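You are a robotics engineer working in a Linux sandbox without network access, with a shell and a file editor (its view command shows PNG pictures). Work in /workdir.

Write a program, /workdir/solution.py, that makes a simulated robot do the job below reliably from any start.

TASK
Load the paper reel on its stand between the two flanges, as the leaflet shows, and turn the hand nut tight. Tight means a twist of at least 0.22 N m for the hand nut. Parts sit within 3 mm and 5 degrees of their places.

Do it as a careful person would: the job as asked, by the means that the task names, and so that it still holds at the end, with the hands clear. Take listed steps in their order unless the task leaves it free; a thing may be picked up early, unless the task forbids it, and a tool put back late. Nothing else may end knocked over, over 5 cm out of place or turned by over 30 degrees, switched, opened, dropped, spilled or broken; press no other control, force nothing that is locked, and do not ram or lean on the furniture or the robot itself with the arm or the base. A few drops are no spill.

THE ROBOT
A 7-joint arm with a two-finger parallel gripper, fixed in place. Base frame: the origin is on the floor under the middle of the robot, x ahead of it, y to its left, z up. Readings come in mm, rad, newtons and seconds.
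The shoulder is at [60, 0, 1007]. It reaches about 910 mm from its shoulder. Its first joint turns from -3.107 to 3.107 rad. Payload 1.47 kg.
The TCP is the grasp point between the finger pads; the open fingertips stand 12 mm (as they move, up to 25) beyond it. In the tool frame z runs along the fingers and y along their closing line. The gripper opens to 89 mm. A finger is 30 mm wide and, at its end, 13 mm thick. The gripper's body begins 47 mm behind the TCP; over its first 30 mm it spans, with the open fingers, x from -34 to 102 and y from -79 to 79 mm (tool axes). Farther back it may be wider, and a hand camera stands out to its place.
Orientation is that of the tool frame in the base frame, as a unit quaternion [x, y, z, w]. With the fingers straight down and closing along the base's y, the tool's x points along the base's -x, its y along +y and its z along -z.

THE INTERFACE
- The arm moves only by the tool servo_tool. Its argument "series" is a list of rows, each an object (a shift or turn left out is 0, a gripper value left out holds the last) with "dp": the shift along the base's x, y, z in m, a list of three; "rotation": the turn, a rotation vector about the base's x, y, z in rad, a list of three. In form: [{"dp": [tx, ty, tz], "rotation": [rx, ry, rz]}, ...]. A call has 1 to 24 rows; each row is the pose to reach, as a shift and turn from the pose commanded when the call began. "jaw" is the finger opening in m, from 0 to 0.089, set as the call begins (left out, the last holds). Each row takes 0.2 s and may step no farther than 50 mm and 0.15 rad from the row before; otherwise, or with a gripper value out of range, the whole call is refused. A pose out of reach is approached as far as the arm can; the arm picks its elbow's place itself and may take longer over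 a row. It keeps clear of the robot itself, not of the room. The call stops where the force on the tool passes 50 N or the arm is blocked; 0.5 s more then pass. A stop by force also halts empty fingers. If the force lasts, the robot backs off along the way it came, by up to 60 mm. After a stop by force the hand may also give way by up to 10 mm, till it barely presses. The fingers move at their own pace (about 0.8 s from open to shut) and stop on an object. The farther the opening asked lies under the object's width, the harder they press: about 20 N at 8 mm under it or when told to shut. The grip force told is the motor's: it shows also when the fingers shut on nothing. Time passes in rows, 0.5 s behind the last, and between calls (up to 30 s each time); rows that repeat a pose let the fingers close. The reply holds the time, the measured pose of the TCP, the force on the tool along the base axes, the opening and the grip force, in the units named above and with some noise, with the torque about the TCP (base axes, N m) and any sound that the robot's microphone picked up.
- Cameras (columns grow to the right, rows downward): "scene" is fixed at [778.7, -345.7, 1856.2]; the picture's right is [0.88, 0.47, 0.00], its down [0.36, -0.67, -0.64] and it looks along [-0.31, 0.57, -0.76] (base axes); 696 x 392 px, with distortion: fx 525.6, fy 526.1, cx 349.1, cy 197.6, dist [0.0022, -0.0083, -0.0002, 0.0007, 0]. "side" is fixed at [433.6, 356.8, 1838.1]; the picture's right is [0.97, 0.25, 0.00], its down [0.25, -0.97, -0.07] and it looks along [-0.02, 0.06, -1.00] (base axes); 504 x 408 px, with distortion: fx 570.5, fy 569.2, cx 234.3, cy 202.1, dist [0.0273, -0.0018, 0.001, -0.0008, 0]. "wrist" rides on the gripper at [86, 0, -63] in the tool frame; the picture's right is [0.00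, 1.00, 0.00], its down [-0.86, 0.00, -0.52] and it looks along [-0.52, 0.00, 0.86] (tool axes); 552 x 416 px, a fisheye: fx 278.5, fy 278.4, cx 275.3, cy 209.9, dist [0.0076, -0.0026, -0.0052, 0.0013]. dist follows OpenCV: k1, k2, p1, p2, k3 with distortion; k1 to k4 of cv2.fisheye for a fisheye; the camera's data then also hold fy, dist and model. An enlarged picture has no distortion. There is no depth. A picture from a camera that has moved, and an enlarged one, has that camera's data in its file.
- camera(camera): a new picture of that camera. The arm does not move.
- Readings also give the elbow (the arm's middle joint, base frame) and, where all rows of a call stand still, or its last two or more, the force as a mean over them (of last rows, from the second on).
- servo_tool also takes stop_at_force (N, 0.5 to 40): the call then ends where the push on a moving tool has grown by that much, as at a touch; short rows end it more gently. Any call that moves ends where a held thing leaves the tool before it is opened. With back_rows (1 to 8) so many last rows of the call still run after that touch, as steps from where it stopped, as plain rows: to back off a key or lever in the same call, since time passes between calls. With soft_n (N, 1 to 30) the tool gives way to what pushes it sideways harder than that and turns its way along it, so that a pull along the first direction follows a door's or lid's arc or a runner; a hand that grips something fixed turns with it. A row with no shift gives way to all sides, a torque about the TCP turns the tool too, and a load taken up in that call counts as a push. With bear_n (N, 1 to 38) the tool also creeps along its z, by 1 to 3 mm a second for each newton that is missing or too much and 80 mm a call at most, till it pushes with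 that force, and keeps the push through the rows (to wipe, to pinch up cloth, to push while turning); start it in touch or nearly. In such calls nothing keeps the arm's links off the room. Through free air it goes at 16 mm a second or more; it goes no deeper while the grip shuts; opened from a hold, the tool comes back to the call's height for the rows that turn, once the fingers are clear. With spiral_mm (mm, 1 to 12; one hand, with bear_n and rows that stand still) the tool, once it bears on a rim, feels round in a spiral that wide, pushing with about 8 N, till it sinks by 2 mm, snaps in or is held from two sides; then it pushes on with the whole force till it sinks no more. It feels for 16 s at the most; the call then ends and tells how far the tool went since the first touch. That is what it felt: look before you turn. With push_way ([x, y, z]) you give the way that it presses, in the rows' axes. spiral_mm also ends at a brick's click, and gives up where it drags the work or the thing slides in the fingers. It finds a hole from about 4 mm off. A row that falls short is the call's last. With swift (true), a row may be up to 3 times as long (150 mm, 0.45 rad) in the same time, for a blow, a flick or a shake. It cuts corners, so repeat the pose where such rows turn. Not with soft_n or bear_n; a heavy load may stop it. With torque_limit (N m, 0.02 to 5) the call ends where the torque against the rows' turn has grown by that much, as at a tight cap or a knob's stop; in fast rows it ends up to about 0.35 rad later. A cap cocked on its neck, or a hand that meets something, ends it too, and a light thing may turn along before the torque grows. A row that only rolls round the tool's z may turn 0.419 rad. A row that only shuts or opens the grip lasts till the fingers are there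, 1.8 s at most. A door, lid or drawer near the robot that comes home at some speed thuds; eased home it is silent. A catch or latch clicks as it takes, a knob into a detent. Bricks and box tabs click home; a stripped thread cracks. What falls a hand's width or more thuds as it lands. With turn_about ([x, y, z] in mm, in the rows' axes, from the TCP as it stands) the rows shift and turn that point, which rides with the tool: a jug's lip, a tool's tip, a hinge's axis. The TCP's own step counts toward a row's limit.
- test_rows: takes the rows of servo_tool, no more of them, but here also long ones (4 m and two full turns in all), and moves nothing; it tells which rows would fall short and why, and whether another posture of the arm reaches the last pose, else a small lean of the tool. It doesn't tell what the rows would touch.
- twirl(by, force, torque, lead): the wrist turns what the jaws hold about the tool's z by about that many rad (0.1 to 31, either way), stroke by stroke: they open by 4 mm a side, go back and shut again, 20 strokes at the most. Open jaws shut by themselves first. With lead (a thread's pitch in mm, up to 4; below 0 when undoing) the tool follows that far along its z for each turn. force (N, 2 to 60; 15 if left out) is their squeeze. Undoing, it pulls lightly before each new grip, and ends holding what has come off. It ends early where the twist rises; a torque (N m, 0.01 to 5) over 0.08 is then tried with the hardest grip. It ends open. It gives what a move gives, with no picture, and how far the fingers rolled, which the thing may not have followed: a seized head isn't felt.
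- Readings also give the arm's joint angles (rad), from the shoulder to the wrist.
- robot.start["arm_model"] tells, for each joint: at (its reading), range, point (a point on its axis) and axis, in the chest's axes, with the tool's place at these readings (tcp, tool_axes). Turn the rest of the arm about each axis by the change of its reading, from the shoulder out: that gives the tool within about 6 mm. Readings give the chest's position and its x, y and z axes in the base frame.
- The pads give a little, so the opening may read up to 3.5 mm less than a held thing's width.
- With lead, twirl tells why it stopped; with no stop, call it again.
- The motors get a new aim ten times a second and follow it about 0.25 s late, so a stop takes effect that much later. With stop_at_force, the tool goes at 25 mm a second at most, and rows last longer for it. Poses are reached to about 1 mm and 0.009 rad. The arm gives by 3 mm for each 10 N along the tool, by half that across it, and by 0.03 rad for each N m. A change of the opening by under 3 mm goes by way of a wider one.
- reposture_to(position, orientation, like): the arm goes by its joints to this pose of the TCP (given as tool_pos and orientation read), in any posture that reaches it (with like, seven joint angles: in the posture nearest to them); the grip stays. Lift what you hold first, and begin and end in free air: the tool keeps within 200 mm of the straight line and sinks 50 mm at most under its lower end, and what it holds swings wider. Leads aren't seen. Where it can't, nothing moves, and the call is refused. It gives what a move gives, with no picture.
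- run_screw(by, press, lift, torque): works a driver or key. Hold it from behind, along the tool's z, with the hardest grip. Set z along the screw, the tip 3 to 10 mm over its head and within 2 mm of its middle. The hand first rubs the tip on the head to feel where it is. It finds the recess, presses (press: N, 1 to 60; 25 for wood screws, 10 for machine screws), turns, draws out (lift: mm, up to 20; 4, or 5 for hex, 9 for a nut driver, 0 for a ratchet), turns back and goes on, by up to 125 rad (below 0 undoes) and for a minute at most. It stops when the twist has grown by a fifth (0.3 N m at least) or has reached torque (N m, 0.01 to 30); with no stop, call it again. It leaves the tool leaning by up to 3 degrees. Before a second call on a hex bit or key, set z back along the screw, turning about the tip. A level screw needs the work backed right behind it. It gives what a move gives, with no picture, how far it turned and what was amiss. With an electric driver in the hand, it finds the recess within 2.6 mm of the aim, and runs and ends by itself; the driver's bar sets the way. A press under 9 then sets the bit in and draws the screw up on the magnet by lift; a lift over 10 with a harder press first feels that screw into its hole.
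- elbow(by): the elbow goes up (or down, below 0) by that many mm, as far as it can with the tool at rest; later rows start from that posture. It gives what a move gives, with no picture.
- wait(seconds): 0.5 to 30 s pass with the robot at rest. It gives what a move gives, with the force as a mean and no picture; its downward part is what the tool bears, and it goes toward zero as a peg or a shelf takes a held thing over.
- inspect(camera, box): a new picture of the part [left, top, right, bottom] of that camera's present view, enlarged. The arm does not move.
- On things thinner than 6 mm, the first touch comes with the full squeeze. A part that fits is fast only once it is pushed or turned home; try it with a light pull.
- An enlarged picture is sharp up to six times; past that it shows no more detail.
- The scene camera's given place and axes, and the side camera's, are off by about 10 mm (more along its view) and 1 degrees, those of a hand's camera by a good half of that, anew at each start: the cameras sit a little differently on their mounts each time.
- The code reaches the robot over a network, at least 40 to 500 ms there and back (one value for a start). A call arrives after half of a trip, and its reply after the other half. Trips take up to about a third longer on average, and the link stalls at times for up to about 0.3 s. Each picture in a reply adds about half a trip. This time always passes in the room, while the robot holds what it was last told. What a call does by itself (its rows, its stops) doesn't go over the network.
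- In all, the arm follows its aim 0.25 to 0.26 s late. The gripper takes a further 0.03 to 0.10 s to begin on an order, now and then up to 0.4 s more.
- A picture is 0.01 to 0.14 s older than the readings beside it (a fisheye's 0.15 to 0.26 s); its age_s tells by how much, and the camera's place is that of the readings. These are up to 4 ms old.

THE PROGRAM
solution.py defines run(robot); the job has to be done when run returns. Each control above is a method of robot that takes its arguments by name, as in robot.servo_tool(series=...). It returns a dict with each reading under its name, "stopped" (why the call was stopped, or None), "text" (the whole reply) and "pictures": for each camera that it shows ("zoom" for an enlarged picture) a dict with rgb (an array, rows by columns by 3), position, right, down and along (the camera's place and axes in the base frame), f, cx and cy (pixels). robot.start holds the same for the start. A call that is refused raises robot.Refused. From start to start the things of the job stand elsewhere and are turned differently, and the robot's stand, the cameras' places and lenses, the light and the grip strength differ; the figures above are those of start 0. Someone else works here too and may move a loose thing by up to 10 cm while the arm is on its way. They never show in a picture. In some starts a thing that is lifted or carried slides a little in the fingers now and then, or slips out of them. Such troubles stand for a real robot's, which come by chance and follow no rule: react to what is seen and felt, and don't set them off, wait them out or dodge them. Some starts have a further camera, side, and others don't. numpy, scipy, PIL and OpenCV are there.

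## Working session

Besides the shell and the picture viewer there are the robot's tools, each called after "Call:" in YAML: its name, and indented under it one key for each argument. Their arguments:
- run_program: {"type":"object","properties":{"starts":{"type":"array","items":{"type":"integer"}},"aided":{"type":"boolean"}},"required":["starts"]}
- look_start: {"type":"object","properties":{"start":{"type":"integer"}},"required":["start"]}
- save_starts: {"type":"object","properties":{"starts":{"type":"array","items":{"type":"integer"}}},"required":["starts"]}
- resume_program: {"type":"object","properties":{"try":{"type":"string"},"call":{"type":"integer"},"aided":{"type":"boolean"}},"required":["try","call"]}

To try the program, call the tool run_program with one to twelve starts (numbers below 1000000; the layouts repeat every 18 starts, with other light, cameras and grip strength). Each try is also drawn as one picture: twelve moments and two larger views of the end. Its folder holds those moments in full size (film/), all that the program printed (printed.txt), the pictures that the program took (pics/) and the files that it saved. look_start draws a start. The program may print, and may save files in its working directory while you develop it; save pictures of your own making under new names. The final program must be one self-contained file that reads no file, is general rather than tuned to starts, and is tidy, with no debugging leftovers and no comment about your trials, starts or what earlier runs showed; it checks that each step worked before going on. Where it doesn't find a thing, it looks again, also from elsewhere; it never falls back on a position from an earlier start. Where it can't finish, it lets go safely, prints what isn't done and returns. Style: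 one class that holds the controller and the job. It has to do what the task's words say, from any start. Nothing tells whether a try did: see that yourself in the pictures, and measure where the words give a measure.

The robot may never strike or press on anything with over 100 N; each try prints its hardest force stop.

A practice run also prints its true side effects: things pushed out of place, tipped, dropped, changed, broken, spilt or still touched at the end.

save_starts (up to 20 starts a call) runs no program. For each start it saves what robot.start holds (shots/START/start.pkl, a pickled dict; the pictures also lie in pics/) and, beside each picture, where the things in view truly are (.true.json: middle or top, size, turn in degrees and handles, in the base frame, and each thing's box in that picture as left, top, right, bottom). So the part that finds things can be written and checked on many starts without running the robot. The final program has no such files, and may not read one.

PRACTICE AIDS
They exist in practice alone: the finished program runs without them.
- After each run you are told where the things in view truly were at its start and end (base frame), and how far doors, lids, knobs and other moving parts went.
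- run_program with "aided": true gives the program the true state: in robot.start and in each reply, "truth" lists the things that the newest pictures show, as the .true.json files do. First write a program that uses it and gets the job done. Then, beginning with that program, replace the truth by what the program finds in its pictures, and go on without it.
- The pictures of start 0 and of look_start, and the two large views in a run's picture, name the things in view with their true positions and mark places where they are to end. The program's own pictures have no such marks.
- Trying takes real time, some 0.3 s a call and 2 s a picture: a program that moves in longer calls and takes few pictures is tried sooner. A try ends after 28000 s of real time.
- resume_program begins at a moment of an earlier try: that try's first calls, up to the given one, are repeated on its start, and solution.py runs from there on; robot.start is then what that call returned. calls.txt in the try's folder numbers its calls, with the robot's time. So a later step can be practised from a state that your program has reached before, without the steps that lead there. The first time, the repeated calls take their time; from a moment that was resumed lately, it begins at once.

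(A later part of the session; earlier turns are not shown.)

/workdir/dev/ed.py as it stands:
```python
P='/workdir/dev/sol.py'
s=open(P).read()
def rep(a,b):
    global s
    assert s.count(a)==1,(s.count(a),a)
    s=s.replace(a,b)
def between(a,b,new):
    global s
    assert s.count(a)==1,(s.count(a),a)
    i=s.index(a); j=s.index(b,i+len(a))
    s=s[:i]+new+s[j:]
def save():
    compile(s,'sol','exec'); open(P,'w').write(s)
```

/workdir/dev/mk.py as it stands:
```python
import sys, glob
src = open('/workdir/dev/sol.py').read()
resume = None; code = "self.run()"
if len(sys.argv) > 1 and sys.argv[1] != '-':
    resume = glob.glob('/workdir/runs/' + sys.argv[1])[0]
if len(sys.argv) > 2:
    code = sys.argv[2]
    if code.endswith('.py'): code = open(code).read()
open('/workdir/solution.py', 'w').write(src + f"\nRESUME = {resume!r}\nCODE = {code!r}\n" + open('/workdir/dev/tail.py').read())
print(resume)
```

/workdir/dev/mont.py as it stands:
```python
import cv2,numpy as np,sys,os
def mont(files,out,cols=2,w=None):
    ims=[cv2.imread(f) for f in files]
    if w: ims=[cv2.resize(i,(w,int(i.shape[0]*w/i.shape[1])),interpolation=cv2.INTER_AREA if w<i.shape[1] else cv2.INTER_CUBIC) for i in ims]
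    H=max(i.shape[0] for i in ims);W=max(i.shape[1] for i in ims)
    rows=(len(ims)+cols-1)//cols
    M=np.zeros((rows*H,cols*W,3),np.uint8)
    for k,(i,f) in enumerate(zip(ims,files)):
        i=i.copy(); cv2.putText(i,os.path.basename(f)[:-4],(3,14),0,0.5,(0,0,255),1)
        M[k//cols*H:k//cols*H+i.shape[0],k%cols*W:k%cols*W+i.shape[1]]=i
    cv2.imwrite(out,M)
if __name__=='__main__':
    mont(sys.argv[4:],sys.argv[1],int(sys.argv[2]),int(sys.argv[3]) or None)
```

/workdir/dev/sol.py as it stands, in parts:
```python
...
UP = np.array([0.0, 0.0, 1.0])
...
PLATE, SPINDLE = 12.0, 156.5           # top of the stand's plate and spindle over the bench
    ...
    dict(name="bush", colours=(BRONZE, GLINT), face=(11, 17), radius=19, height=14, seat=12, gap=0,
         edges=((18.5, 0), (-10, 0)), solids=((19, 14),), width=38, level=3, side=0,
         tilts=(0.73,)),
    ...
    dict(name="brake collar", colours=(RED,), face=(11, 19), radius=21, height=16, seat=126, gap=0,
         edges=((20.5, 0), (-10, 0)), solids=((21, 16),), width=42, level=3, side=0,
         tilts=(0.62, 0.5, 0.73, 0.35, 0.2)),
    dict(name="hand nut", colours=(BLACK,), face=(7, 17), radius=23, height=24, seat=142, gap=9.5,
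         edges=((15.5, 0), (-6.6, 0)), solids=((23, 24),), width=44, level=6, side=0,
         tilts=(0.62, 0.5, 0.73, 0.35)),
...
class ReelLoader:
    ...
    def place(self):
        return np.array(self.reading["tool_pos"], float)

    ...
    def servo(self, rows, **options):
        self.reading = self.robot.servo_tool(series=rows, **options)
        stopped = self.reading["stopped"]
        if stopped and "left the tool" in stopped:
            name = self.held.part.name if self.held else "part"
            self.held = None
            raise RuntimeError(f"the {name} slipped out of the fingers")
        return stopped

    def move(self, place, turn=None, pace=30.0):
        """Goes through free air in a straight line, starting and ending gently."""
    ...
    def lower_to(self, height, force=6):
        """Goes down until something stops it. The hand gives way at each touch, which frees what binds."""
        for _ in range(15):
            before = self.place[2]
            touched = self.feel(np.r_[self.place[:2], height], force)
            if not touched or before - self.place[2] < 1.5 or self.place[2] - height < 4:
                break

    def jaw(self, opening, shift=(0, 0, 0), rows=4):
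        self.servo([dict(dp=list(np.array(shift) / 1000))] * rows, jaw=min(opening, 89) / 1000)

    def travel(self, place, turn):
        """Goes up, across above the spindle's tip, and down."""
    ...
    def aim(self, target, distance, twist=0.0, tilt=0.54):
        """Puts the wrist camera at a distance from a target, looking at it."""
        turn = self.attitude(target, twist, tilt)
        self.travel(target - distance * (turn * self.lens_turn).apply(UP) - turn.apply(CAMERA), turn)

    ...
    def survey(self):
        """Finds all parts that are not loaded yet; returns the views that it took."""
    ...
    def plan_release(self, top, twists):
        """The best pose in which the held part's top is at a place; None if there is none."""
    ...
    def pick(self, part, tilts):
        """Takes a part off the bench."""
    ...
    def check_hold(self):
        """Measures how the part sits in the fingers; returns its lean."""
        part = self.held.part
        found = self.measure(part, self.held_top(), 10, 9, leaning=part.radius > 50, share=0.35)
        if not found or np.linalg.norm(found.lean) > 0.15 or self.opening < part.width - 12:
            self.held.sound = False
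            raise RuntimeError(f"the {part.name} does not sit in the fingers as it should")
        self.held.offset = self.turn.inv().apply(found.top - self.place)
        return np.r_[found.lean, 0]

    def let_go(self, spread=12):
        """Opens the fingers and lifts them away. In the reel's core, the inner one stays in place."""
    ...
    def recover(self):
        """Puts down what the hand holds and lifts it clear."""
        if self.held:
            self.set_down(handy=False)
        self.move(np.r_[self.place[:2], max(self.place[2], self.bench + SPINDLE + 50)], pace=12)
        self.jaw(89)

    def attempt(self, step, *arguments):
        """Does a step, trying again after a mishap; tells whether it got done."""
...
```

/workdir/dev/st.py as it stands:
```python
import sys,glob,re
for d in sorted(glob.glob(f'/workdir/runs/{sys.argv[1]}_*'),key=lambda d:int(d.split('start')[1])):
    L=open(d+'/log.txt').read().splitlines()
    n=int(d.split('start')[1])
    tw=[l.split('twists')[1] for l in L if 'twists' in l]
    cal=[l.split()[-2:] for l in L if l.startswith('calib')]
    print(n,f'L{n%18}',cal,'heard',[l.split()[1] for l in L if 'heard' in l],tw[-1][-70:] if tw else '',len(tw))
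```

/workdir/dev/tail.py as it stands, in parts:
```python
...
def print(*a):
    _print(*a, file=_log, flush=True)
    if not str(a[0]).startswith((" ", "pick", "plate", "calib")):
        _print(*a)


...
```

```bash
cd /workdir; python3 dev/st.py 022; grep -A12 "thread_lower" runs/022_start227/log.txt | head -16| cut -c1-200; awk '$1>=122 && $1<=136' runs/022_start227/trace.txt | sed 's/the force on the tool changed by as much as was asked; the commanded pose//' | cut -c1-190; grep -A32 -m1 "pick_lower" runs/022_start228/log.txt | cut -c1-170
```

```text
216 L0 [['0.09', '0.21']] heard []  [0.26, 0.39, 0.45, 0.27, 0.31, 0.38, 0.46, 0.54] 40.9 40.9 -0.326 1
217 L1 [['0.1', '0.19']] heard []  [0.27, 0.37, 0.52, 0.47] 40.8 40.8 -0.714 1
219 L3 [['0.17', '0.51']] heard []  [0.18, 0.37, 0.58, 0.58] 40.7 40.7 -0.386 1
222 L6 [['0.06', '0.12']] heard []  [0.29, 0.19, 0.22, 0.26, 0.36, 0.56, 0.62] 40.6 40.6 -0.199 1
223 L7 [['0.12', '0.29']] heard [] 0.31, 0.35, 0.36, 0.27, 0.33, 0.42, 0.36, 0.38, 0.38] 44.0 44.0 -0.435 1
225 L9 [['0.15', '0.4']] heard ['thud']  [0.47, 0.47, 0.34, 0.33] 40.6 40.6 -0.414 1
227 L11 [['0.11', '0.28']] heard []  0
228 L12 [['0.24', '0.53']] heard []  0
230 L14 [['0.04', '0.07']] heard []  0.27, 0.35, 0.39, 0.38, 0.09, 0.42, 0.23, 0.5, 0.52] 41.1 41.1 -0.246 1
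232 L16 [['0.11', '0.26']] heard []  [0.12, 0.18, 0.39, 0.25, 0.43, 0.5] 41.1 41.1 -0.415 1
233 L17 [['0.12', '0.2']] heard []  [0.24, 0.51, 0.41, 0.58] 40.8 40.8 -0.248 1
240 L6 [['0.21', '0.64']] heard [] , 0.23, 0.31, 0.38, 0.3, 0.42, 0.3, 0.29, 0.49, 0.59] 41.0 41.0 -0.175 1
  [127] thread_lower flange t=202.5 q=[0.691, 0.492, 0.899, 2.215, 1.459, 0.051, -2.121]
   measure lower flange [-0.55  1.97 -0.11] [-0.001  0.003] 0.93
   measure lower flange [-0.37  2.54 -9.78] [-0.044 -0.006] 0.62
   thread lower flange 18.5 [0.3, -0.2, 0.6] 15.8 [ 0.5 -0.4 15.5]
Mishap: the arm did not get there (stopped in row 5: the force on the tool passed its limit at 50 N (the readings are from after the stop); the commanded pose is now the measured one).
       [280.4 409.4 839.3] [1.7, 2.8, -0.7] 15.8 stopped in row 5: the force on the tool passed its limit at 50 N (the readings are from after the stop); the commanded pose is now the measured one
  [137] recover_ t=222.6 q=[0.525, 0.066, 0.471, 2.506, 1.676, 0.426, -2.234]
set down lower flange [ 61. 559. 782.]
Mishap while clearing the hand: the arm did not get there (stopped in row 4: the force on the tool passed its limit at 53 N (the readings are from after the stop); the commanded pose is now the measur
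  [138] load_lower flange t=223.9 q=[0.522, 0.026, 0.469, 2.522, 1.607, 0.438, -2.154]
Mishap: the arm did not get there (stopped in row 3: the force on the tool passed its limit at 50 N (the readings are from after the stop); the commanded pose is now the measured one).
       [281.  405.4 851. ] [2.0, 3.6, -4.7] 15.8 stopped in row 3: the force on the tool passed its limit at 50 N (the readings are from after the stop); the commanded pose is now the measured one
  [139] recover_ t=225.2 q=[0.524, 0.014, 0.475, 2.524, 1.552, 0.426, -2.087]
122 servo_tool t=194.0 p=[77.5, 550.0, 789.0] F=[0.0, 0.3, -0.3] w=56.7 g=0.0 q=[0.761, 0.545, 0.73, 2.18, 1.192, 0.255, -2.108]   jaw=0.057
123 servo_tool t=195.5 p=[76.5, 548.6, 790.9] F=[0.5, -0.1, -0.1] w=56.7 g=0.0 q=[0.7, 0.602, 0.897, 2.152, 1.653, -0.002, -2.375]   
124 servo_tool t=197.3 p=[77.1, 549.0, 786.3] F=[0.5, -0.2, -0.5] w=56.7 g=0.2 q=[0.712, 0.616, 0.883, 2.138, 1.693, 0.0, -2.426]  stopped in row 6:  now lies on the row's line, as far along
125 servo_tool t=199.1 p=[77.1, 549.4, 787.2] F=[-1.0, 0.1, 3.8] w=49.1 g=21.6 q=[0.714, 0.613, 0.88, 2.135, 1.709, 0.0, -2.442]   jaw=0.0
126 servo_tool t=200.8 p=[76.9, 548.9, 792.9] F=[-0.3, 0.7, -2.4] w=49.1 g=21.6 q=[0.698, 0.595, 0.897, 2.154, 1.644, 0.0, -2.368]   
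127 servo_tool t=202.5 p=[76.7, 549.3, 818.0] F=[-0.1, 0.3, -2.1] w=49.1 g=21.4 q=[0.691, 0.492, 0.899, 2.215, 1.459, 0.051, -2.121]   
128 servo_tool t=205.0 p=[78.4, 548.1, 965.2] F=[-0.2, -0.5, -2.2] w=49.1 g=21.7 q=[0.677, -0.012, 0.791, 2.264, 1.03, 0.473, -1.461]   
130 servo_tool t=209.3 p=[279.7, 416.4, 966.2] F=[0.3, 0.2, -1.2] w=47.1 g=21.2 q=[0.469, -0.278, 0.464, 2.484, 1.157, 0.656, -1.614]   
131 servo_tool t=210.4 p=[280.0, 415.3, 963.6] F=[0.2, -0.4, -3.4] w=47.1 g=21.4 q=[0.469, -0.274, 0.463, 2.487, 1.162, 0.653, -1.623]   
133 servo_tool t=212.6 p=[280.9, 410.1, 965.1] F=[-0.4, 0.6, -2.5] w=46.8 g=21.1 q=[0.478, -0.293, 0.435, 2.513, 1.237, 0.665, -1.693]   
134 servo_tool t=215.7 p=[280.5, 410.8, 912.9] F=[0.7, 1.3, -0.9] w=43.1 g=21.6 q=[0.506, -0.162, 0.452, 2.536, 1.41, 0.555, -1.904]  stopped in row 10:  now lies on the row's line, as far a
135 servo_tool t=219.9 p=[281.4, 409.2, 838.1] F=[-0.5, -0.4, 1.0] w=32.7 g=0.4 q=[0.518, 0.075, 0.463, 2.506, 1.696, 0.45, -2.279]  stopped in row 17:  now lies on the row's line, as far al
136 servo_tool t=221.0 p=[280.9, 409.6, 838.1] F=[0.3, -0.2, 0.6] w=15.8 g=22.3 q=[0.518, 0.073, 0.464, 2.506, 1.7, 0.449, -2.279]  stopped in row 2:  now lies on the row's line, as far alon
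  [96] pick_lower flange t=180.1 q=[-1.206, -0.908, 0.862, 2.316, 0.981, 1.1, -0.705]
pick lower flange [467.8 188.7 782.2] tilt 0.73 twist 0.6 side 0
   measure lower flange [-1.13 -0.57 -0.  ] [ 0. -0.] 0.93
   measure lower flange [-0.24 -0.13 -0.  ] [ 0. -0.] 0.93
   cone -0.17 50.5 [ 1.2 -0.9  0.1]
   cone -0.06 49.9 [-0.1  0.6 -0. ]
   cone 0.06 49.2 [-0.3 -0.2 -0. ]
   cone 0.17 49.9 [-0.5  0.   0.3]
   cone 0.06 49.2 [ 0.7 -0.7  0.1]
   grip 49.2 27.6 [ 0.9 -0.9  0.1] [-0.4, -1.2, 3.5]
   lifted 49.2 [-0.7, 0.3, -2.5]
  [127] thread_lower flange t=239.3 q=[-0.108, 0.093, 0.428, 2.543, 1.665, 0.457, -2.328]
Mishap: the lower flange slipped out of the fingers.
       [465.7 183.3 967.8] [-0.1, 0.3, -0.8] 0.0 stopped in row 9: the held thing left the tool; the commanded pose is now the measured one
  [128] recover_ t=242.4 q=[-0.141, -0.354, 0.375, 2.546, 1.136, 0.728, -1.667]
  [130] load_lower flange t=246.2 q=[-0.141, -0.353, 0.375, 2.546, 1.136, 0.728, -1.667]
  [132] pick_lower flange t=249.9 q=[-0.709, -0.616, 0.579, 2.363, 0.543, 0.824, -0.407]
pick lower flange [466.4 187.9 782.2] tilt 0.73 twist 0.6 side 0
   measure lower flange [-2.59  3.61 -0.  ] [0. 0.] 0.34
Mishap: the lower flange is no longer where it was seen.
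       [466.3 184.7 845.9] [-0.2, 0.0, 0.1] 63.9 None
  [136] recover_ t=258.6 q=[-0.012, -0.016, 0.356, 2.571, 1.618, 0.445, -2.173]
  [138] load_lower flange t=264.8 q=[-0.086, -0.319, 0.37, 2.587, 1.216, 0.62, -1.695]
  [141] pick_lower flange t=269.7 q=[-0.679, -0.613, 0.567, 2.375, 0.529, 0.799, -0.387]
pick lower flange [466.4 187.9 782.2] tilt 0.73 twist 0.6 side 0
   measure lower flange [-2.01  3.09 -0.  ] [ 0. -0.] 0.36
   measure lower flange [-0.72  1.55 -0.  ] [ 0. -0.] 0.31
Mishap: the lower flange is no longer where it was seen.
       [463.1 187.1 815.1] [-0.3, -0.6, -0.7] 63.8 None
  [147] recover_ t=282.0 q=[0.007, 0.086, 0.347, 2.548, 1.766, 0.421, -2.342]
  [149] load_lower flange t=288.0 q=[-0.023, -0.323, 0.325, 2.597, 1.206, 0.597, -1.676]
  [152] pick_lower flange t=292.9 q=[-0.674, -0.606, 0.56, 2.368, 0.511, 0.803, -0.38]
pick lower flange [464.4 191.  782.2] tilt 0.73 twist 0.6 side 0
```

```bash
cd /workdir; ls runs/00[1-5]*/*.png | head -60 | tr '\n' ' '; ls /tmp/*.png | tr '\n' ' '
```

```text
runs/002_start1/film.png runs/002_start1/flA.png runs/002_start1/flB.png runs/002_start1/leaf.png runs/002_start1/leaf_a.png runs/002_start1/leaf_b.png runs/002_start1/leaf_c.png runs/002_start1/reel.png runs/002_start1/small.png runs/002_start1/stand.png runs/003_start1/film.png runs/003_start1/g_front.png runs/003_start1/g_front0.png runs/003_start1/g_front38.png runs/003_start1/g_side.png runs/003_start1/w_a.png runs/003_start1/w_a0.png runs/003_start1/w_b.png runs/003_start1/w_b38.png runs/004_start14/film.png runs/004_start14/g_f0.png runs/004_start14/g_f38.png runs/004_start14/g_f89.png runs/004_start14/g_s0.png runs/004_start14/g_s38.png runs/004_start14/g_s89.png runs/004_start14/v0_1030.png runs/004_start14/v0_930.png runs/004_start14/v1_1030.png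 runs/004_start14/v1_930.png runs/004_start14/v2_1030.png runs/004_start14/v2_930.png runs/004_start14/v3_1030.png runs/004_start14/v3_930.png runs/004_start14/v4_1030.png runs/004_start14/v4_930.png runs/004_start14/z0_1030.png runs/004_start14/z0_930.png runs/004_start14/z1_1030.png runs/004_start14/z1_930.png runs/004_start14/z2_1030.png runs/004_start14/z2_930.png runs/004_start14/z3_1030.png runs/004_start14/z3_930.png runs/004_start14/z4_1030.png runs/004_start14/z4_930.png runs/005_start14/film.png runs/005_start14/w_bush0_0.png runs/005_start14/w_bush0_1.png runs/005_start14/w_bush0_2.png runs/005_start14/w_collar0_0.png runs/005_start14/w_collar0_1.png runs/005_start14/w_flange0_0.png runs/005_start14/w_flange0_1.png runs/005_start14/w_flange0_2.png runs/005_start14/w_flange180_0.png runs/005_start14/w_flange180_1.png runs/005_start14/w_flange180_2.png runs/005_start14/w_nut0_0.png runs/005_start14/w_nut0_1.png /tmp/A.png /tmp/D_tip.png /tmp/a.png /tmp/b.png /tmp/m0.png /tmp/m1.png /tmp/m2.png 
```

```bash
cd /workdir; python3 dev/mont.py /tmp/a.png 3 600 runs/002_start1/leaf_a.png runs/002_start1/leaf_b.png runs/002_start1/leaf_c.png
```

```text
(no output)
```

View /tmp/a.png

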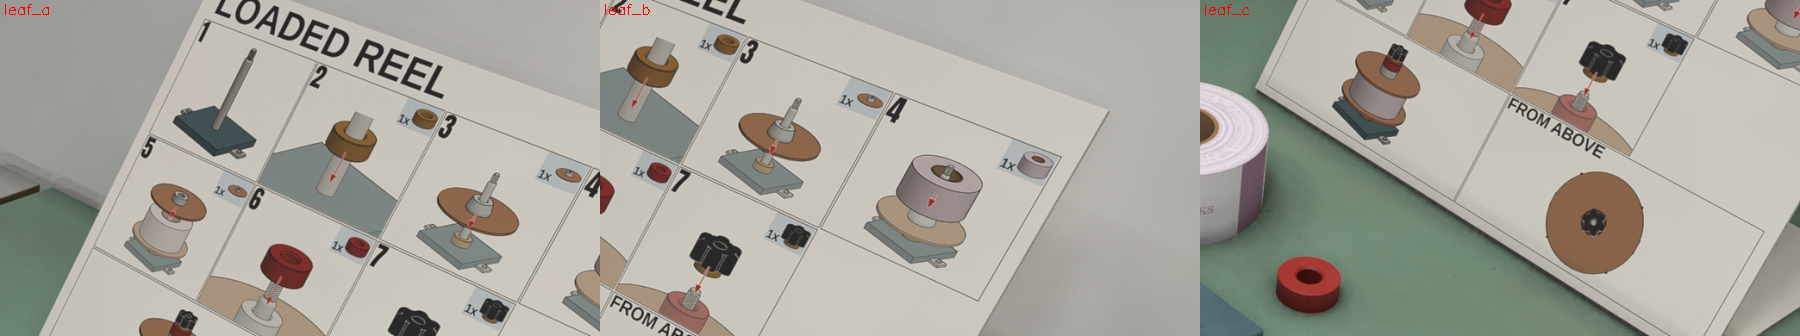

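```bash
cd /workdir; python3 - <<'EOF'
import sys; sys.path.insert(0,'dev')
from ed import *
between('''        if stopped and "left the tool" in stopped:''','''        return stopped''','''        if self.held and (self.opening < self.held.part.width - 11 or "left the tool" in (stopped or "")):
            part, self.held = self.held.part, None
            raise RuntimeError(f"the {part.name} slipped out of the fingers")
''')
rep(" or self.opening < part.width - 12:",":")
rep("width=38, level=3,","width=38, level=1.5,")
rep("width=42, level=3,","width=42, level=1.5,")
rep("width=44, level=6,","width=44, level=2.5,")
rep('''        self.move(np.r_[self.place[:2], max(self.place[2], self.bench + SPINDLE + 50)], pace=12)
''','''        self.jaw(self.opening + 10)
        self.move(np.r_[self.place[:2], max(self.place[2], self.bench + SPINDLE + 50)], pace=12)
''')
save()
EOF
cat > /tmp/x.py <<'EOF'
self.attempt(self.explore)
import random
def truth(part, self=self):
    self.aim(np.r_[self.spindle[:2], self.bench], 500)
    T = self.robot.camera(camera="scene")["truth"] + self.robot.camera(camera="wrist")["truth"]
    T = [t for t in T if part.name.split()[-1] in t["name"]]
    return min(T, key=lambda t: np.linalg.norm(np.array(t["centre"][:2]) - part.top[:2])) if T else None
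bad = set()
for cycle in range(12):
    part = [self.nut, self.nut, self.collar, self.nut, self.upper, self.bush][cycle % 6]
    if part.name in bad: continue
    try:
        self.survey()
        self.pick(part, part.tilts)
        home, turn = self.place, self.turn
        pose = self.plan_release(self.spindle + (part.height + 20) * UP, np.arange(-1.6, 1.7, 0.2))
        self.travel(*pose); self.check_hold()
        self.travel(home + 30 * UP, turn); self.lower_to(self.place[2] - 65, 4); self.let_go()
    except RuntimeError as e:
        at, was = self.place, part.top
        try: self.recover()
        except RuntimeError as e2: print("E2", e2)
        t = truth(part)
        print("E", cycle, str(e)[:40], at.round(0), "was", was.round(0), "->", t and (t["centre"], t["tilt"]))
        if not t or 8 < t["tilt"] < 172 or (part is self.nut and t["tilt"] > 8):
            bad.add(part.name)
            part.loaded = False
            self.survey = lambda: None
EOF
python3 dev/mk.py - /tmp/x.py
```

```text
None
```

Call:
run_program:
  starts: [204,205,209,210,212,14,225,227,228,233]
  aided: true

```text
start 204: the program crashed; ended at 374 s after 229 calls; force stops 0; side effects: none; picture: runs/023_start204/film.png
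truly, at the start (base frame, mm): bronze bush middle [608.0, 434.0, 747.0], turned -47.0 degrees; hardboard flange middle [57.0, 595.0, 761.0], turned -46.0 degrees; paper reel middle [227.0, 736.0, 770.0], turned -72.0 degrees; hardboard flange middle [365.0, 394.0, 761.0], turned -60.0 degrees; brake collar middle [324.0, 647.0, 748.0], turned 73.0 degrees; hand nut middle [473.0, 492.0, 752.0], turned 157.0 degrees
truly, at the end (base frame, mm): bronze bush middle [608.0, 435.0, 747.0], turned -45.0 degrees; hardboard flange middle [57.0, 595.0, 761.0], turned -46.0 degrees; paper reel middle [227.0, 736.0, 770.0], turned -72.0 degrees; hardboard flange middle [357.0, 396.0, 761.0], turned -60.0 degrees; brake collar middle [324.0, 643.0, 748.0], turned 80.0 degrees; hand nut middle [504.0, 432.0, 752.0], turned -122.0 degrees
E 2 the brake collar slipped out of the fing [328. 642. 801.] was [325. 647. 756.] -> ([324.0, 643.0, 748.0], 0)
E 3 the hand nut slipped out of the fingers [474. 487. 942.] was [476. 491. 764.] -> ([474.0, 489.0, 752.0], 0)
E 4 the upper flange slipped out of the fing [367. 393. 959.] was [366. 394. 782.] -> ([357.0, 396.0, 761.0], 180)
E 7 the hand nut slipped out of the fingers [474. 485. 940.] was [475. 491. 764.] -> ([504.0, 432.0, 752.0], 180)
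Traceback (most recent call last):
  File "solution.py", line 973, in run
    exec(CODE, globals(), dict(self=self))
    ~~~~^^^^^^^^^^^^^^^^^^^^^^^^^^^^^^^^^^
  File "<string>", line 14, in <module>
  File "solution.py", line 945, in method
    self.snap(name + "_" + (getattr(a[0], "name", "") if a else ""))
    ~~~~~~~~~^^^^^^^^^^^^^^^^^^^^^^^^^^^^^^^^^^^^^^^^^^^^^^^^^^^^^^^
  File "solution.py", line 931, in snap
    _pickle.dump(state, open(f"state_{self.robot.n:03d}_{tag.replace(' ', '_')}.pkl", "wb"))
    ~~~~~~~~~~~~^^^^^^^^^^^^^^^^^^^^^^^^^^^^^^^^^^^^^^^^^^^^^^^^^^^^^^^^^^^^^^^^^^^^^^^^^^^^
_pickle.PicklingError: Can't pickle <function <lambda> at 0x7fb8af845b20>: import of module '<run_path>' failed

start 205: the program crashed; ended at 86 s after 66 calls; force stops 0; side effects: none; picture: runs/023_start205/film.png
truly, at the start (base frame, mm): bronze bush middle [208.0, 412.0, 747.0], turned -56.0 degrees; hardboard flange middle [95.0, 566.0, 761.0], turned -48.0 degrees; paper reel middle [339.0, 611.0, 770.0], turned 145.0 degrees; hardboard flange middle [452.0, 340.0, 761.0], turned -81.0 degrees; brake collar middle [477.0, 557.0, 748.0], turned -176.0 degrees; hand nut middle [642.0, 406.0, 752.0], turned 130.0 degrees
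truly, at the end (base frame, mm): bronze bush middle [208.0, 412.0, 747.0], turned -56.0 degrees; hardboard flange middle [95.0, 566.0, 761.0], turned -48.0 degrees; paper reel middle [339.0, 611.0, 770.0], turned 145.0 degrees; hardboard flange middle [452.0, 340.0, 761.0], turned -81.0 degrees; brake collar middle [477.0, 557.0, 748.0], turned -176.0 degrees; hand nut middle [587.0, 342.0, 752.0], turned 136.0 degrees
E 0 the hand nut slipped out of the fingers [639. 402. 942.] was [642. 406. 764.] -> ([587.0, 342.0, 752.0], 180)
Traceback (most recent call last):
  File "solution.py", line 973, in run
    exec(CODE, globals(), dict(self=self))
    ~~~~^^^^^^^^^^^^^^^^^^^^^^^^^^^^^^^^^^
  File "<string>", line 14, in <module>
  File "solution.py", line 945, in method
    self.snap(name + "_" + (getattr(a[0], "name", "") if a else ""))
    ~~~~~~~~~^^^^^^^^^^^^^^^^^^^^^^^^^^^^^^^^^^^^^^^^^^^^^^^^^^^^^^^
  File "solution.py", line 931, in snap
    _pickle.dump(state, open(f"state_{self.robot.n:03d}_{tag.replace(' ', '_')}.pkl", "wb"))
    ~~~~~~~~~~~~^^^^^^^^^^^^^^^^^^^^^^^^^^^^^^^^^^^^^^^^^^^^^^^^^^^^^^^^^^^^^^^^^^^^^^^^^^^^
_pickle.PicklingError: Can't pickle <function <lambda> at 0x7fe2d5b93c40>: import of module '<run_path>' failed

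start 209: the program crashed; ended at 310 s after 205 calls; force stops 0; side effects: none; picture: runs/023_start209/film.png
truly, at the start (base frame, mm): bronze bush middle [358.0, 456.0, 747.0], turned -105.0 degrees; hardboard flange middle [74.0, 554.0, 761.0], turned 147.0 degrees; paper reel middle [258.0, 628.0, 770.0], turned 49.0 degrees; hardboard flange middle [422.0, 237.0, 761.0], turned -59.0 degrees; brake collar middle [485.0, 379.0, 748.0], turned 124.0 degrees; hand nut middle [587.0, 382.0, 752.0], turned -96.0 degrees
truly, at the end (base frame, mm): bronze bush middle [358.0, 456.0, 747.0], turned -105.0 degrees; hardboard flange middle [74.0, 554.0, 761.0], turned 147.0 degrees; paper reel middle [258.0, 628.0, 770.0], turned 49.0 degrees; hardboard flange middle [422.0, 240.0, 761.0], turned -65.0 degrees; brake collar middle [486.0, 376.0, 748.0], turned 124.0 degrees; hand nut middle [462.0, 210.0, 786.0], turned 70.0 degrees
E 0 the hand nut is no longer where it was s [584. 378. 841.] was [585. 382. 764.] -> ([565.0, 330.0, 752.0], 0)
E 4 the upper flange slipped out of the fing [422. 235. 860.] was [422. 238. 782.] -> ([422.0, 240.0, 761.0], 180)
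E 5 the bush could not be gripped [ 346.  276. 1082.] was [357. 457. 754.] -> ([358.0, 456.0, 747.0], 0)
E 6 the hand nut slipped out of the fingers [566. 326. 948.] was [568. 330. 764.] -> ([462.0, 210.0, 786.0], 90)
Traceback (most recent call last):
  File "solution.py", line 973, in run
    exec(CODE, globals(), dict(self=self))
    ~~~~^^^^^^^^^^^^^^^^^^^^^^^^^^^^^^^^^^
  File "<string>", line 14, in <module>
  File "solution.py", line 945, in method
    self.snap(name + "_" + (getattr(a[0], "name", "") if a else ""))
    ~~~~~~~~~^^^^^^^^^^^^^^^^^^^^^^^^^^^^^^^^^^^^^^^^^^^^^^^^^^^^^^^
  File "solution.py", line 931, in snap
    _pickle.dump(state, open(f"state_{self.robot.n:03d}_{tag.replace(' ', '_')}.pkl", "wb"))
    ~~~~~~~~~~~~^^^^^^^^^^^^^^^^^^^^^^^^^^^^^^^^^^^^^^^^^^^^^^^^^^^^^^^^^^^^^^^^^^^^^^^^^^^^
_pickle.PicklingError: Can't pickle <function <lambda> at 0x7f5ca728afc0>: import of module '<run_path>' failed

start 210: the program ran to its end; ended at 518 s after 312 calls; force stops 0; side effects: none; picture: runs/023_start210/film.png
truly, at the start (base frame, mm): bronze bush middle [701.0, -77.0, 747.0], turned 175.0 degrees; hardboard flange middle [467.0, 188.0, 761.0], turned 9.0 degrees; paper reel middle [653.0, 172.0, 770.0], turned 99.0 degrees; hardboard flange middle [501.0, -176.0, 761.0], turned -112.0 degrees; brake collar middle [630.0, -18.0, 748.0], turned 62.0 degrees; hand nut middle [719.0, -304.0, 752.0], turned -58.0 degrees; new element middle [435.0, -525.0, 756.0], turned -90.0 degrees; burnt element middle [515.0, -550.0, 742.0], turned -88.0 degrees
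truly, at the end (base frame, mm): bronze bush middle [702.0, -77.0, 747.0], turned 172.0 degrees; hardboard flange middle [467.0, 188.0, 761.0], turned 9.0 degrees; paper reel middle [653.0, 172.0, 770.0], turned 99.0 degrees; hardboard flange middle [500.0, -174.0, 761.0], turned -115.0 degrees; brake collar middle [630.0, -18.0, 748.0], turned 62.0 degrees; hand nut middle [693.0, -256.0, 752.0], turned -51.0 degrees; leaflet middle [896.0, 89.0, 873.0], turned -97.0 degrees
E 1 the hand nut slipped out of the fingers [ 713. -305.  950.] was [ 719. -305.  765.] -> ([719.0, -308.0, 752.0], 0)
E 2 the brake collar could not be gripped [ 504.    0. 1082.] was [630. -17. 757.] -> ([630.0, -18.0, 748.0], 0)
E 3 the hand nut slipped out of the fingers [ 631. -156.  952.] was [ 718. -308.  765.] -> ([691.0, -256.0, 752.0], 0)
E 8 the brake collar could not be gripped [5.040e+02 1.000e+00 1.083e+03] was [630. -17. 757.] -> ([630.0, -18.0, 748.0], 0)

start 212: the program crashed; ended at 423 s after 271 calls; force stops 0; side effects: none; picture: runs/023_start212/film.png
truly, at the start (base frame, mm): bronze bush middle [314.0, 304.0, 747.0], turned 29.0 degrees; hardboard flange middle [268.0, 469.0, 761.0], turned 138.0 degrees; paper reel middle [382.0, 600.0, 770.0], turned 39.0 degrees; hardboard flange middle [481.0, 242.0, 761.0], turned -56.0 degrees; brake collar middle [605.0, 358.0, 748.0], turned 104.0 degrees; hand nut middle [623.0, 458.0, 752.0], turned 138.0 degrees
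truly, at the end (base frame, mm): 
E 2 the brake collar is no longer where it w [603. 354. 788.] was [605. 357. 756.] -> ([604.0, 274.0, 748.0], 0)
E 6 the hand nut slipped out of the fingers [468. 426. 951.] was [627. 457. 764.] -> ([576.0, 451.0, 752.0], 0)
E 8 the brake collar slipped out of the fing [562. 298. 951.] was [604. 273. 756.] -> None
Traceback (most recent call last):
  File "solution.py", line 973, in run
    exec(CODE, globals(), dict(self=self))
    ~~~~^^^^^^^^^^^^^^^^^^^^^^^^^^^^^^^^^^
  File "<string>", line 14, in <module>
  File "solution.py", line 945, in method
    self.snap(name + "_" + (getattr(a[0], "name", "") if a else ""))
    ~~~~~~~~~^^^^^^^^^^^^^^^^^^^^^^^^^^^^^^^^^^^^^^^^^^^^^^^^^^^^^^^
  File "solution.py", line 931, in snap
    _pickle.dump(state, open(f"state_{self.robot.n:03d}_{tag.replace(' ', '_')}.pkl", "wb"))
    ~~~~~~~~~~~~^^^^^^^^^^^^^^^^^^^^^^^^^^^^^^^^^^^^^^^^^^^^^^^^^^^^^^^^^^^^^^^^^^^^^^^^^^^^
_pickle.PicklingError: Can't pickle <function <lambda> at 0x7fcabc7096c0>: import of module '<run_path>' failed

start 14: the program crashed; ended at 340 s after 217 calls; force stops 0; side effects: none; picture: runs/023_start14/film.png
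truly, at the start (base frame, mm): bronze bush middle [314.0, 304.0, 747.0], turned 29.0 degrees; hardboard flange middle [268.0, 469.0, 761.0], turned 138.0 degrees; paper reel middle [382.0, 600.0, 770.0], turned 39.0 degrees; hardboard flange middle [481.0, 242.0, 761.0], turned -56.0 degrees; brake collar middle [605.0, 358.0, 748.0], turned 104.0 degrees; hand nut middle [623.0, 458.0, 752.0], turned 138.0 degrees
truly, at the end (base frame, mm): bronze bush middle [313.0, 305.0, 747.0], turned 30.0 degrees; hardboard flange middle [268.0, 469.0, 761.0], turned 138.0 degrees; paper reel middle [382.0, 600.0, 770.0], turned 39.0 degrees; hardboard flange middle [482.0, 242.0, 761.0], turned -56.0 degrees; brake collar middle [604.0, 358.0, 748.0], turned 103.0 degrees; hand nut middle [538.0, 428.0, 752.0], turned 50.0 degrees
E 6 the hand nut slipped out of the fingers [620. 457. 951.] was [622. 461. 764.] -> ([538.0, 428.0, 752.0], 180)
Traceback (most recent call last):
  File "solution.py", line 973, in run
    exec(CODE, globals(), dict(self=self))
    ~~~~^^^^^^^^^^^^^^^^^^^^^^^^^^^^^^^^^^
  File "<string>", line 14, in <module>
  File "solution.py", line 945, in method
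    self.snap(name + "_" + (getattr(a[0], "name", "") if a else ""))
    ~~~~~~~~~^^^^^^^^^^^^^^^^^^^^^^^^^^^^^^^^^^^^^^^^^^^^^^^^^^^^^^^
  File "solution.py", line 931, in snap
    _pickle.dump(state, open(f"state_{self.robot.n:03d}_{tag.replace(' ', '_')}.pkl", "wb"))
    ~~~~~~~~~~~~^^^^^^^^^^^^^^^^^^^^^^^^^^^^^^^^^^^^^^^^^^^^^^^^^^^^^^^^^^^^^^^^^^^^^^^^^^^^
_pickle.PicklingError: Can't pickle <function <lambda> at 0x7f47f00c76a0>: import of module '<run_path>' failed

start 225: the program crashed; ended at 177 s after 98 calls; force stops 0; side effects: none; picture: runs/023_start225/film.png
truly, at the start (base frame, mm): bronze bush middle [412.0, 510.0, 747.0], turned 128.0 degrees; hardboard flange middle [138.0, 529.0, 761.0], turned -37.0 degrees; paper reel middle [298.0, 647.0, 770.0], turned 165.0 degrees; hardboard flange middle [467.0, 218.0, 761.0], turned -75.0 degrees; brake collar middle [555.0, 373.0, 748.0], turned 54.0 degrees; hand nut middle [592.0, 455.0, 752.0], turned -24.0 degrees
truly, at the end (base frame, mm): bronze bush middle [411.0, 510.0, 747.0], turned 127.0 degrees; hardboard flange middle [138.0, 529.0, 761.0], turned -37.0 degrees; paper reel middle [298.0, 647.0, 770.0], turned 165.0 degrees; hardboard flange middle [467.0, 218.0, 761.0], turned -75.0 degrees; brake collar middle [555.0, 373.0, 748.0], turned 54.0 degrees; hand nut middle [436.0, 494.0, 758.0], turned -75.0 degrees
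E 1 the hand nut slipped out of the fingers [473. 438. 949.] was [594. 453. 764.] -> ([436.0, 494.0, 758.0], 49)
Traceback (most recent call last):
  File "solution.py", line 973, in run
    exec(CODE, globals(), dict(self=self))
    ~~~~^^^^^^^^^^^^^^^^^^^^^^^^^^^^^^^^^^
  File "<string>", line 14, in <module>
  File "solution.py", line 945, in method
    self.snap(name + "_" + (getattr(a[0], "name", "") if a else ""))
    ~~~~~~~~~^^^^^^^^^^^^^^^^^^^^^^^^^^^^^^^^^^^^^^^^^^^^^^^^^^^^^^^
  File "solution.py", line 931, in snap
    _pickle.dump(state, open(f"state_{self.robot.n:03d}_{tag.replace(' ', '_')}.pkl", "wb"))
    ~~~~~~~~~~~~^^^^^^^^^^^^^^^^^^^^^^^^^^^^^^^^^^^^^^^^^^^^^^^^^^^^^^^^^^^^^^^^^^^^^^^^^^^^
_pickle.PicklingError: Can't pickle <function <lambda> at 0x7f6ba4d41620>: import of module '<run_path>' failed

start 227: the program crashed; ended at 95 s after 64 calls; force stops 0; side effects: none; picture: runs/023_start227/film.png
truly, at the start (base frame, mm): bronze bush middle [359.0, 456.0, 747.0], turned -105.0 degrees; hardboard flange middle [74.0, 554.0, 761.0], turned 147.0 degrees; paper reel middle [258.0, 628.0, 770.0], turned 49.0 degrees; hardboard flange middle [422.0, 237.0, 761.0], turned -59.0 degrees; brake collar middle [485.0, 379.0, 748.0], turned 124.0 degrees; hand nut middle [587.0, 381.0, 752.0], turned -96.0 degrees; leaflet middle [520.0, 675.0, 873.0], turned -48.0 degrees
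truly, at the end (base frame, mm): bronze bush middle [359.0, 456.0, 747.0], turned -105.0 degrees; hardboard flange middle [74.0, 554.0, 761.0], turned 147.0 degrees; paper reel middle [258.0, 628.0, 770.0], turned 49.0 degrees; hardboard flange middle [422.0, 237.0, 761.0], turned -59.0 degrees; brake collar middle [485.0, 379.0, 748.0], turned 124.0 degrees; hand nut middle [656.0, 346.0, 760.0], turned 143.0 degrees
E 0 the hand nut slipped out of the fingers [587. 374. 920.] was [587. 381. 764.] -> ([656.0, 346.0, 760.0], 90)
Traceback (most recent call last):
  File "solution.py", line 973, in run
    exec(CODE, globals(), dict(self=self))
    ~~~~^^^^^^^^^^^^^^^^^^^^^^^^^^^^^^^^^^
  File "<string>", line 14, in <module>
  File "solution.py", line 945, in method
    self.snap(name + "_" + (getattr(a[0], "name", "") if a else ""))
    ~~~~~~~~~^^^^^^^^^^^^^^^^^^^^^^^^^^^^^^^^^^^^^^^^^^^^^^^^^^^^^^^
  File "solution.py", line 931, in snap
    _pickle.dump(state, open(f"state_{self.robot.n:03d}_{tag.replace(' ', '_')}.pkl", "wb"))
    ~~~~~~~~~~~~^^^^^^^^^^^^^^^^^^^^^^^^^^^^^^^^^^^^^^^^^^^^^^^^^^^^^^^^^^^^^^^^^^^^^^^^^^^^
_pickle.PicklingError: Can't pickle <function <lambda> at 0x7fcb2fe03d80>: import of module '<run_path>' failed

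start 228: the program crashed; ended at 447 s after 228 calls; force stops 0; side effects: none; picture: runs/023_start228/film.png
truly, at the start (base frame, mm): bronze bush middle [701.0, -77.0, 747.0], turned 175.0 degrees; hardboard flange middle [467.0, 188.0, 761.0], turned 9.0 degrees; paper reel middle [653.0, 173.0, 770.0], turned 99.0 degrees; hardboard flange middle [501.0, -176.0, 761.0], turned -112.0 degrees; brake collar middle [630.0, -17.0, 748.0], turned 62.0 degrees; hand nut middle [719.0, -304.0, 752.0], turned -58.0 degrees
truly, at the end (base frame, mm): 
E 0 the hand nut is no longer where it was s [ 713. -304.  800.] was [ 719. -304.  764.] -> ([771.0, -250.0, 752.0], 0)
E 2 the brake collar could not be gripped [ 503.   -2. 1082.] was [630. -17. 756.] -> ([630.0, -17.0, 748.0], 0)
E 3 the hand nut slipped out of the fingers [ 768. -251.  801.] was [ 772. -250.  764.] -> ([774.0, -248.0, 752.0], 0)
E 8 the brake collar could not be gripped [5.050e+02 1.000e+00 1.079e+03] was [630. -17. 756.] -> None
Traceback (most recent call last):
  File "solution.py", line 973, in run
    exec(CODE, globals(), dict(self=self))
    ~~~~^^^^^^^^^^^^^^^^^^^^^^^^^^^^^^^^^^
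  File "<string>", line 14, in <module>
  File "solution.py", line 945, in method
    self.snap(name + "_" + (getattr(a[0], "name", "") if a else ""))
    ~~~~~~~~~^^^^^^^^^^^^^^^^^^^^^^^^^^^^^^^^^^^^^^^^^^^^^^^^^^^^^^^
  File "solution.py", line 931, in snap
    _pickle.dump(state, open(f"state_{self.robot.n:03d}_{tag.replace(' ', '_')}.pkl", "wb"))
    ~~~~~~~~~~~~^^^^^^^^^^^^^^^^^^^^^^^^^^^^^^^^^^^^^^^^^^^^^^^^^^^^^^^^^^^^^^^^^^^^^^^^^^^^
_pickle.PicklingError: Can't pickle <function <lambda> at 0x7f1a99617100>: import of module '<run_path>' failed

start 233: the program crashed; ended at 111 s after 77 calls; force stops 0; side effects: none; picture: runs/023_start233/film.png
truly, at the start (base frame, mm): bronze bush middle [295.0, 329.0, 747.0], turned 84.0 degrees; hardboard flange middle [160.0, 506.0, 761.0], turned 125.0 degrees; paper reel middle [249.0, 683.0, 770.0], turned 56.0 degrees; hardboard flange middle [480.0, 288.0, 761.0], turned -30.0 degrees; brake collar middle [345.0, 573.0, 748.0], turned 151.0 degrees; hand nut middle [570.0, 425.0, 752.0], turned -33.0 degrees; new element middle [608.0, 7.0, 756.0], turned -45.0 degrees
truly, at the end (base frame, mm): bronze bush middle [295.0, 329.0, 747.0], turned 84.0 degrees; hardboard flange middle [160.0, 506.0, 761.0], turned 125.0 degrees; paper reel middle [249.0, 683.0, 770.0], turned 56.0 degrees; hardboard flange middle [480.0, 288.0, 761.0], turned -30.0 degrees; brake collar middle [345.0, 573.0, 748.0], turned 151.0 degrees; hand nut middle [483.0, 553.0, 760.0], turned 100.0 degrees
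E 0 the hand nut slipped out of the fingers [569. 420. 952.] was [570. 424. 764.] -> ([483.0, 553.0, 760.0], 90)
Traceback (most recent call last):
  File "solution.py", line 973, in run
    exec(CODE, globals(), dict(self=self))
    ~~~~^^^^^^^^^^^^^^^^^^^^^^^^^^^^^^^^^^
  File "<string>", line 14, in <module>
  File "solution.py", line 945, in method
    self.snap(name + "_" + (getattr(a[0], "name", "") if a else ""))
    ~~~~~~~~~^^^^^^^^^^^^^^^^^^^^^^^^^^^^^^^^^^^^^^^^^^^^^^^^^^^^^^^
  File "solution.py", line 931, in snap
    _pickle.dump(state, open(f"state_{self.robot.n:03d}_{tag.replace(' ', '_')}.pkl", "wb"))
    ~~~~~~~~~~~~^^^^^^^^^^^^^^^^^^^^^^^^^^^^^^^^^^^^^^^^^^^^^^^^^^^^^^^^^^^^^^^^^^^^^^^^^^^^
_pickle.PicklingError: Can't pickle <function <lambda> at 0x7f00bc616520>: import of module '<run_path>' failed
```

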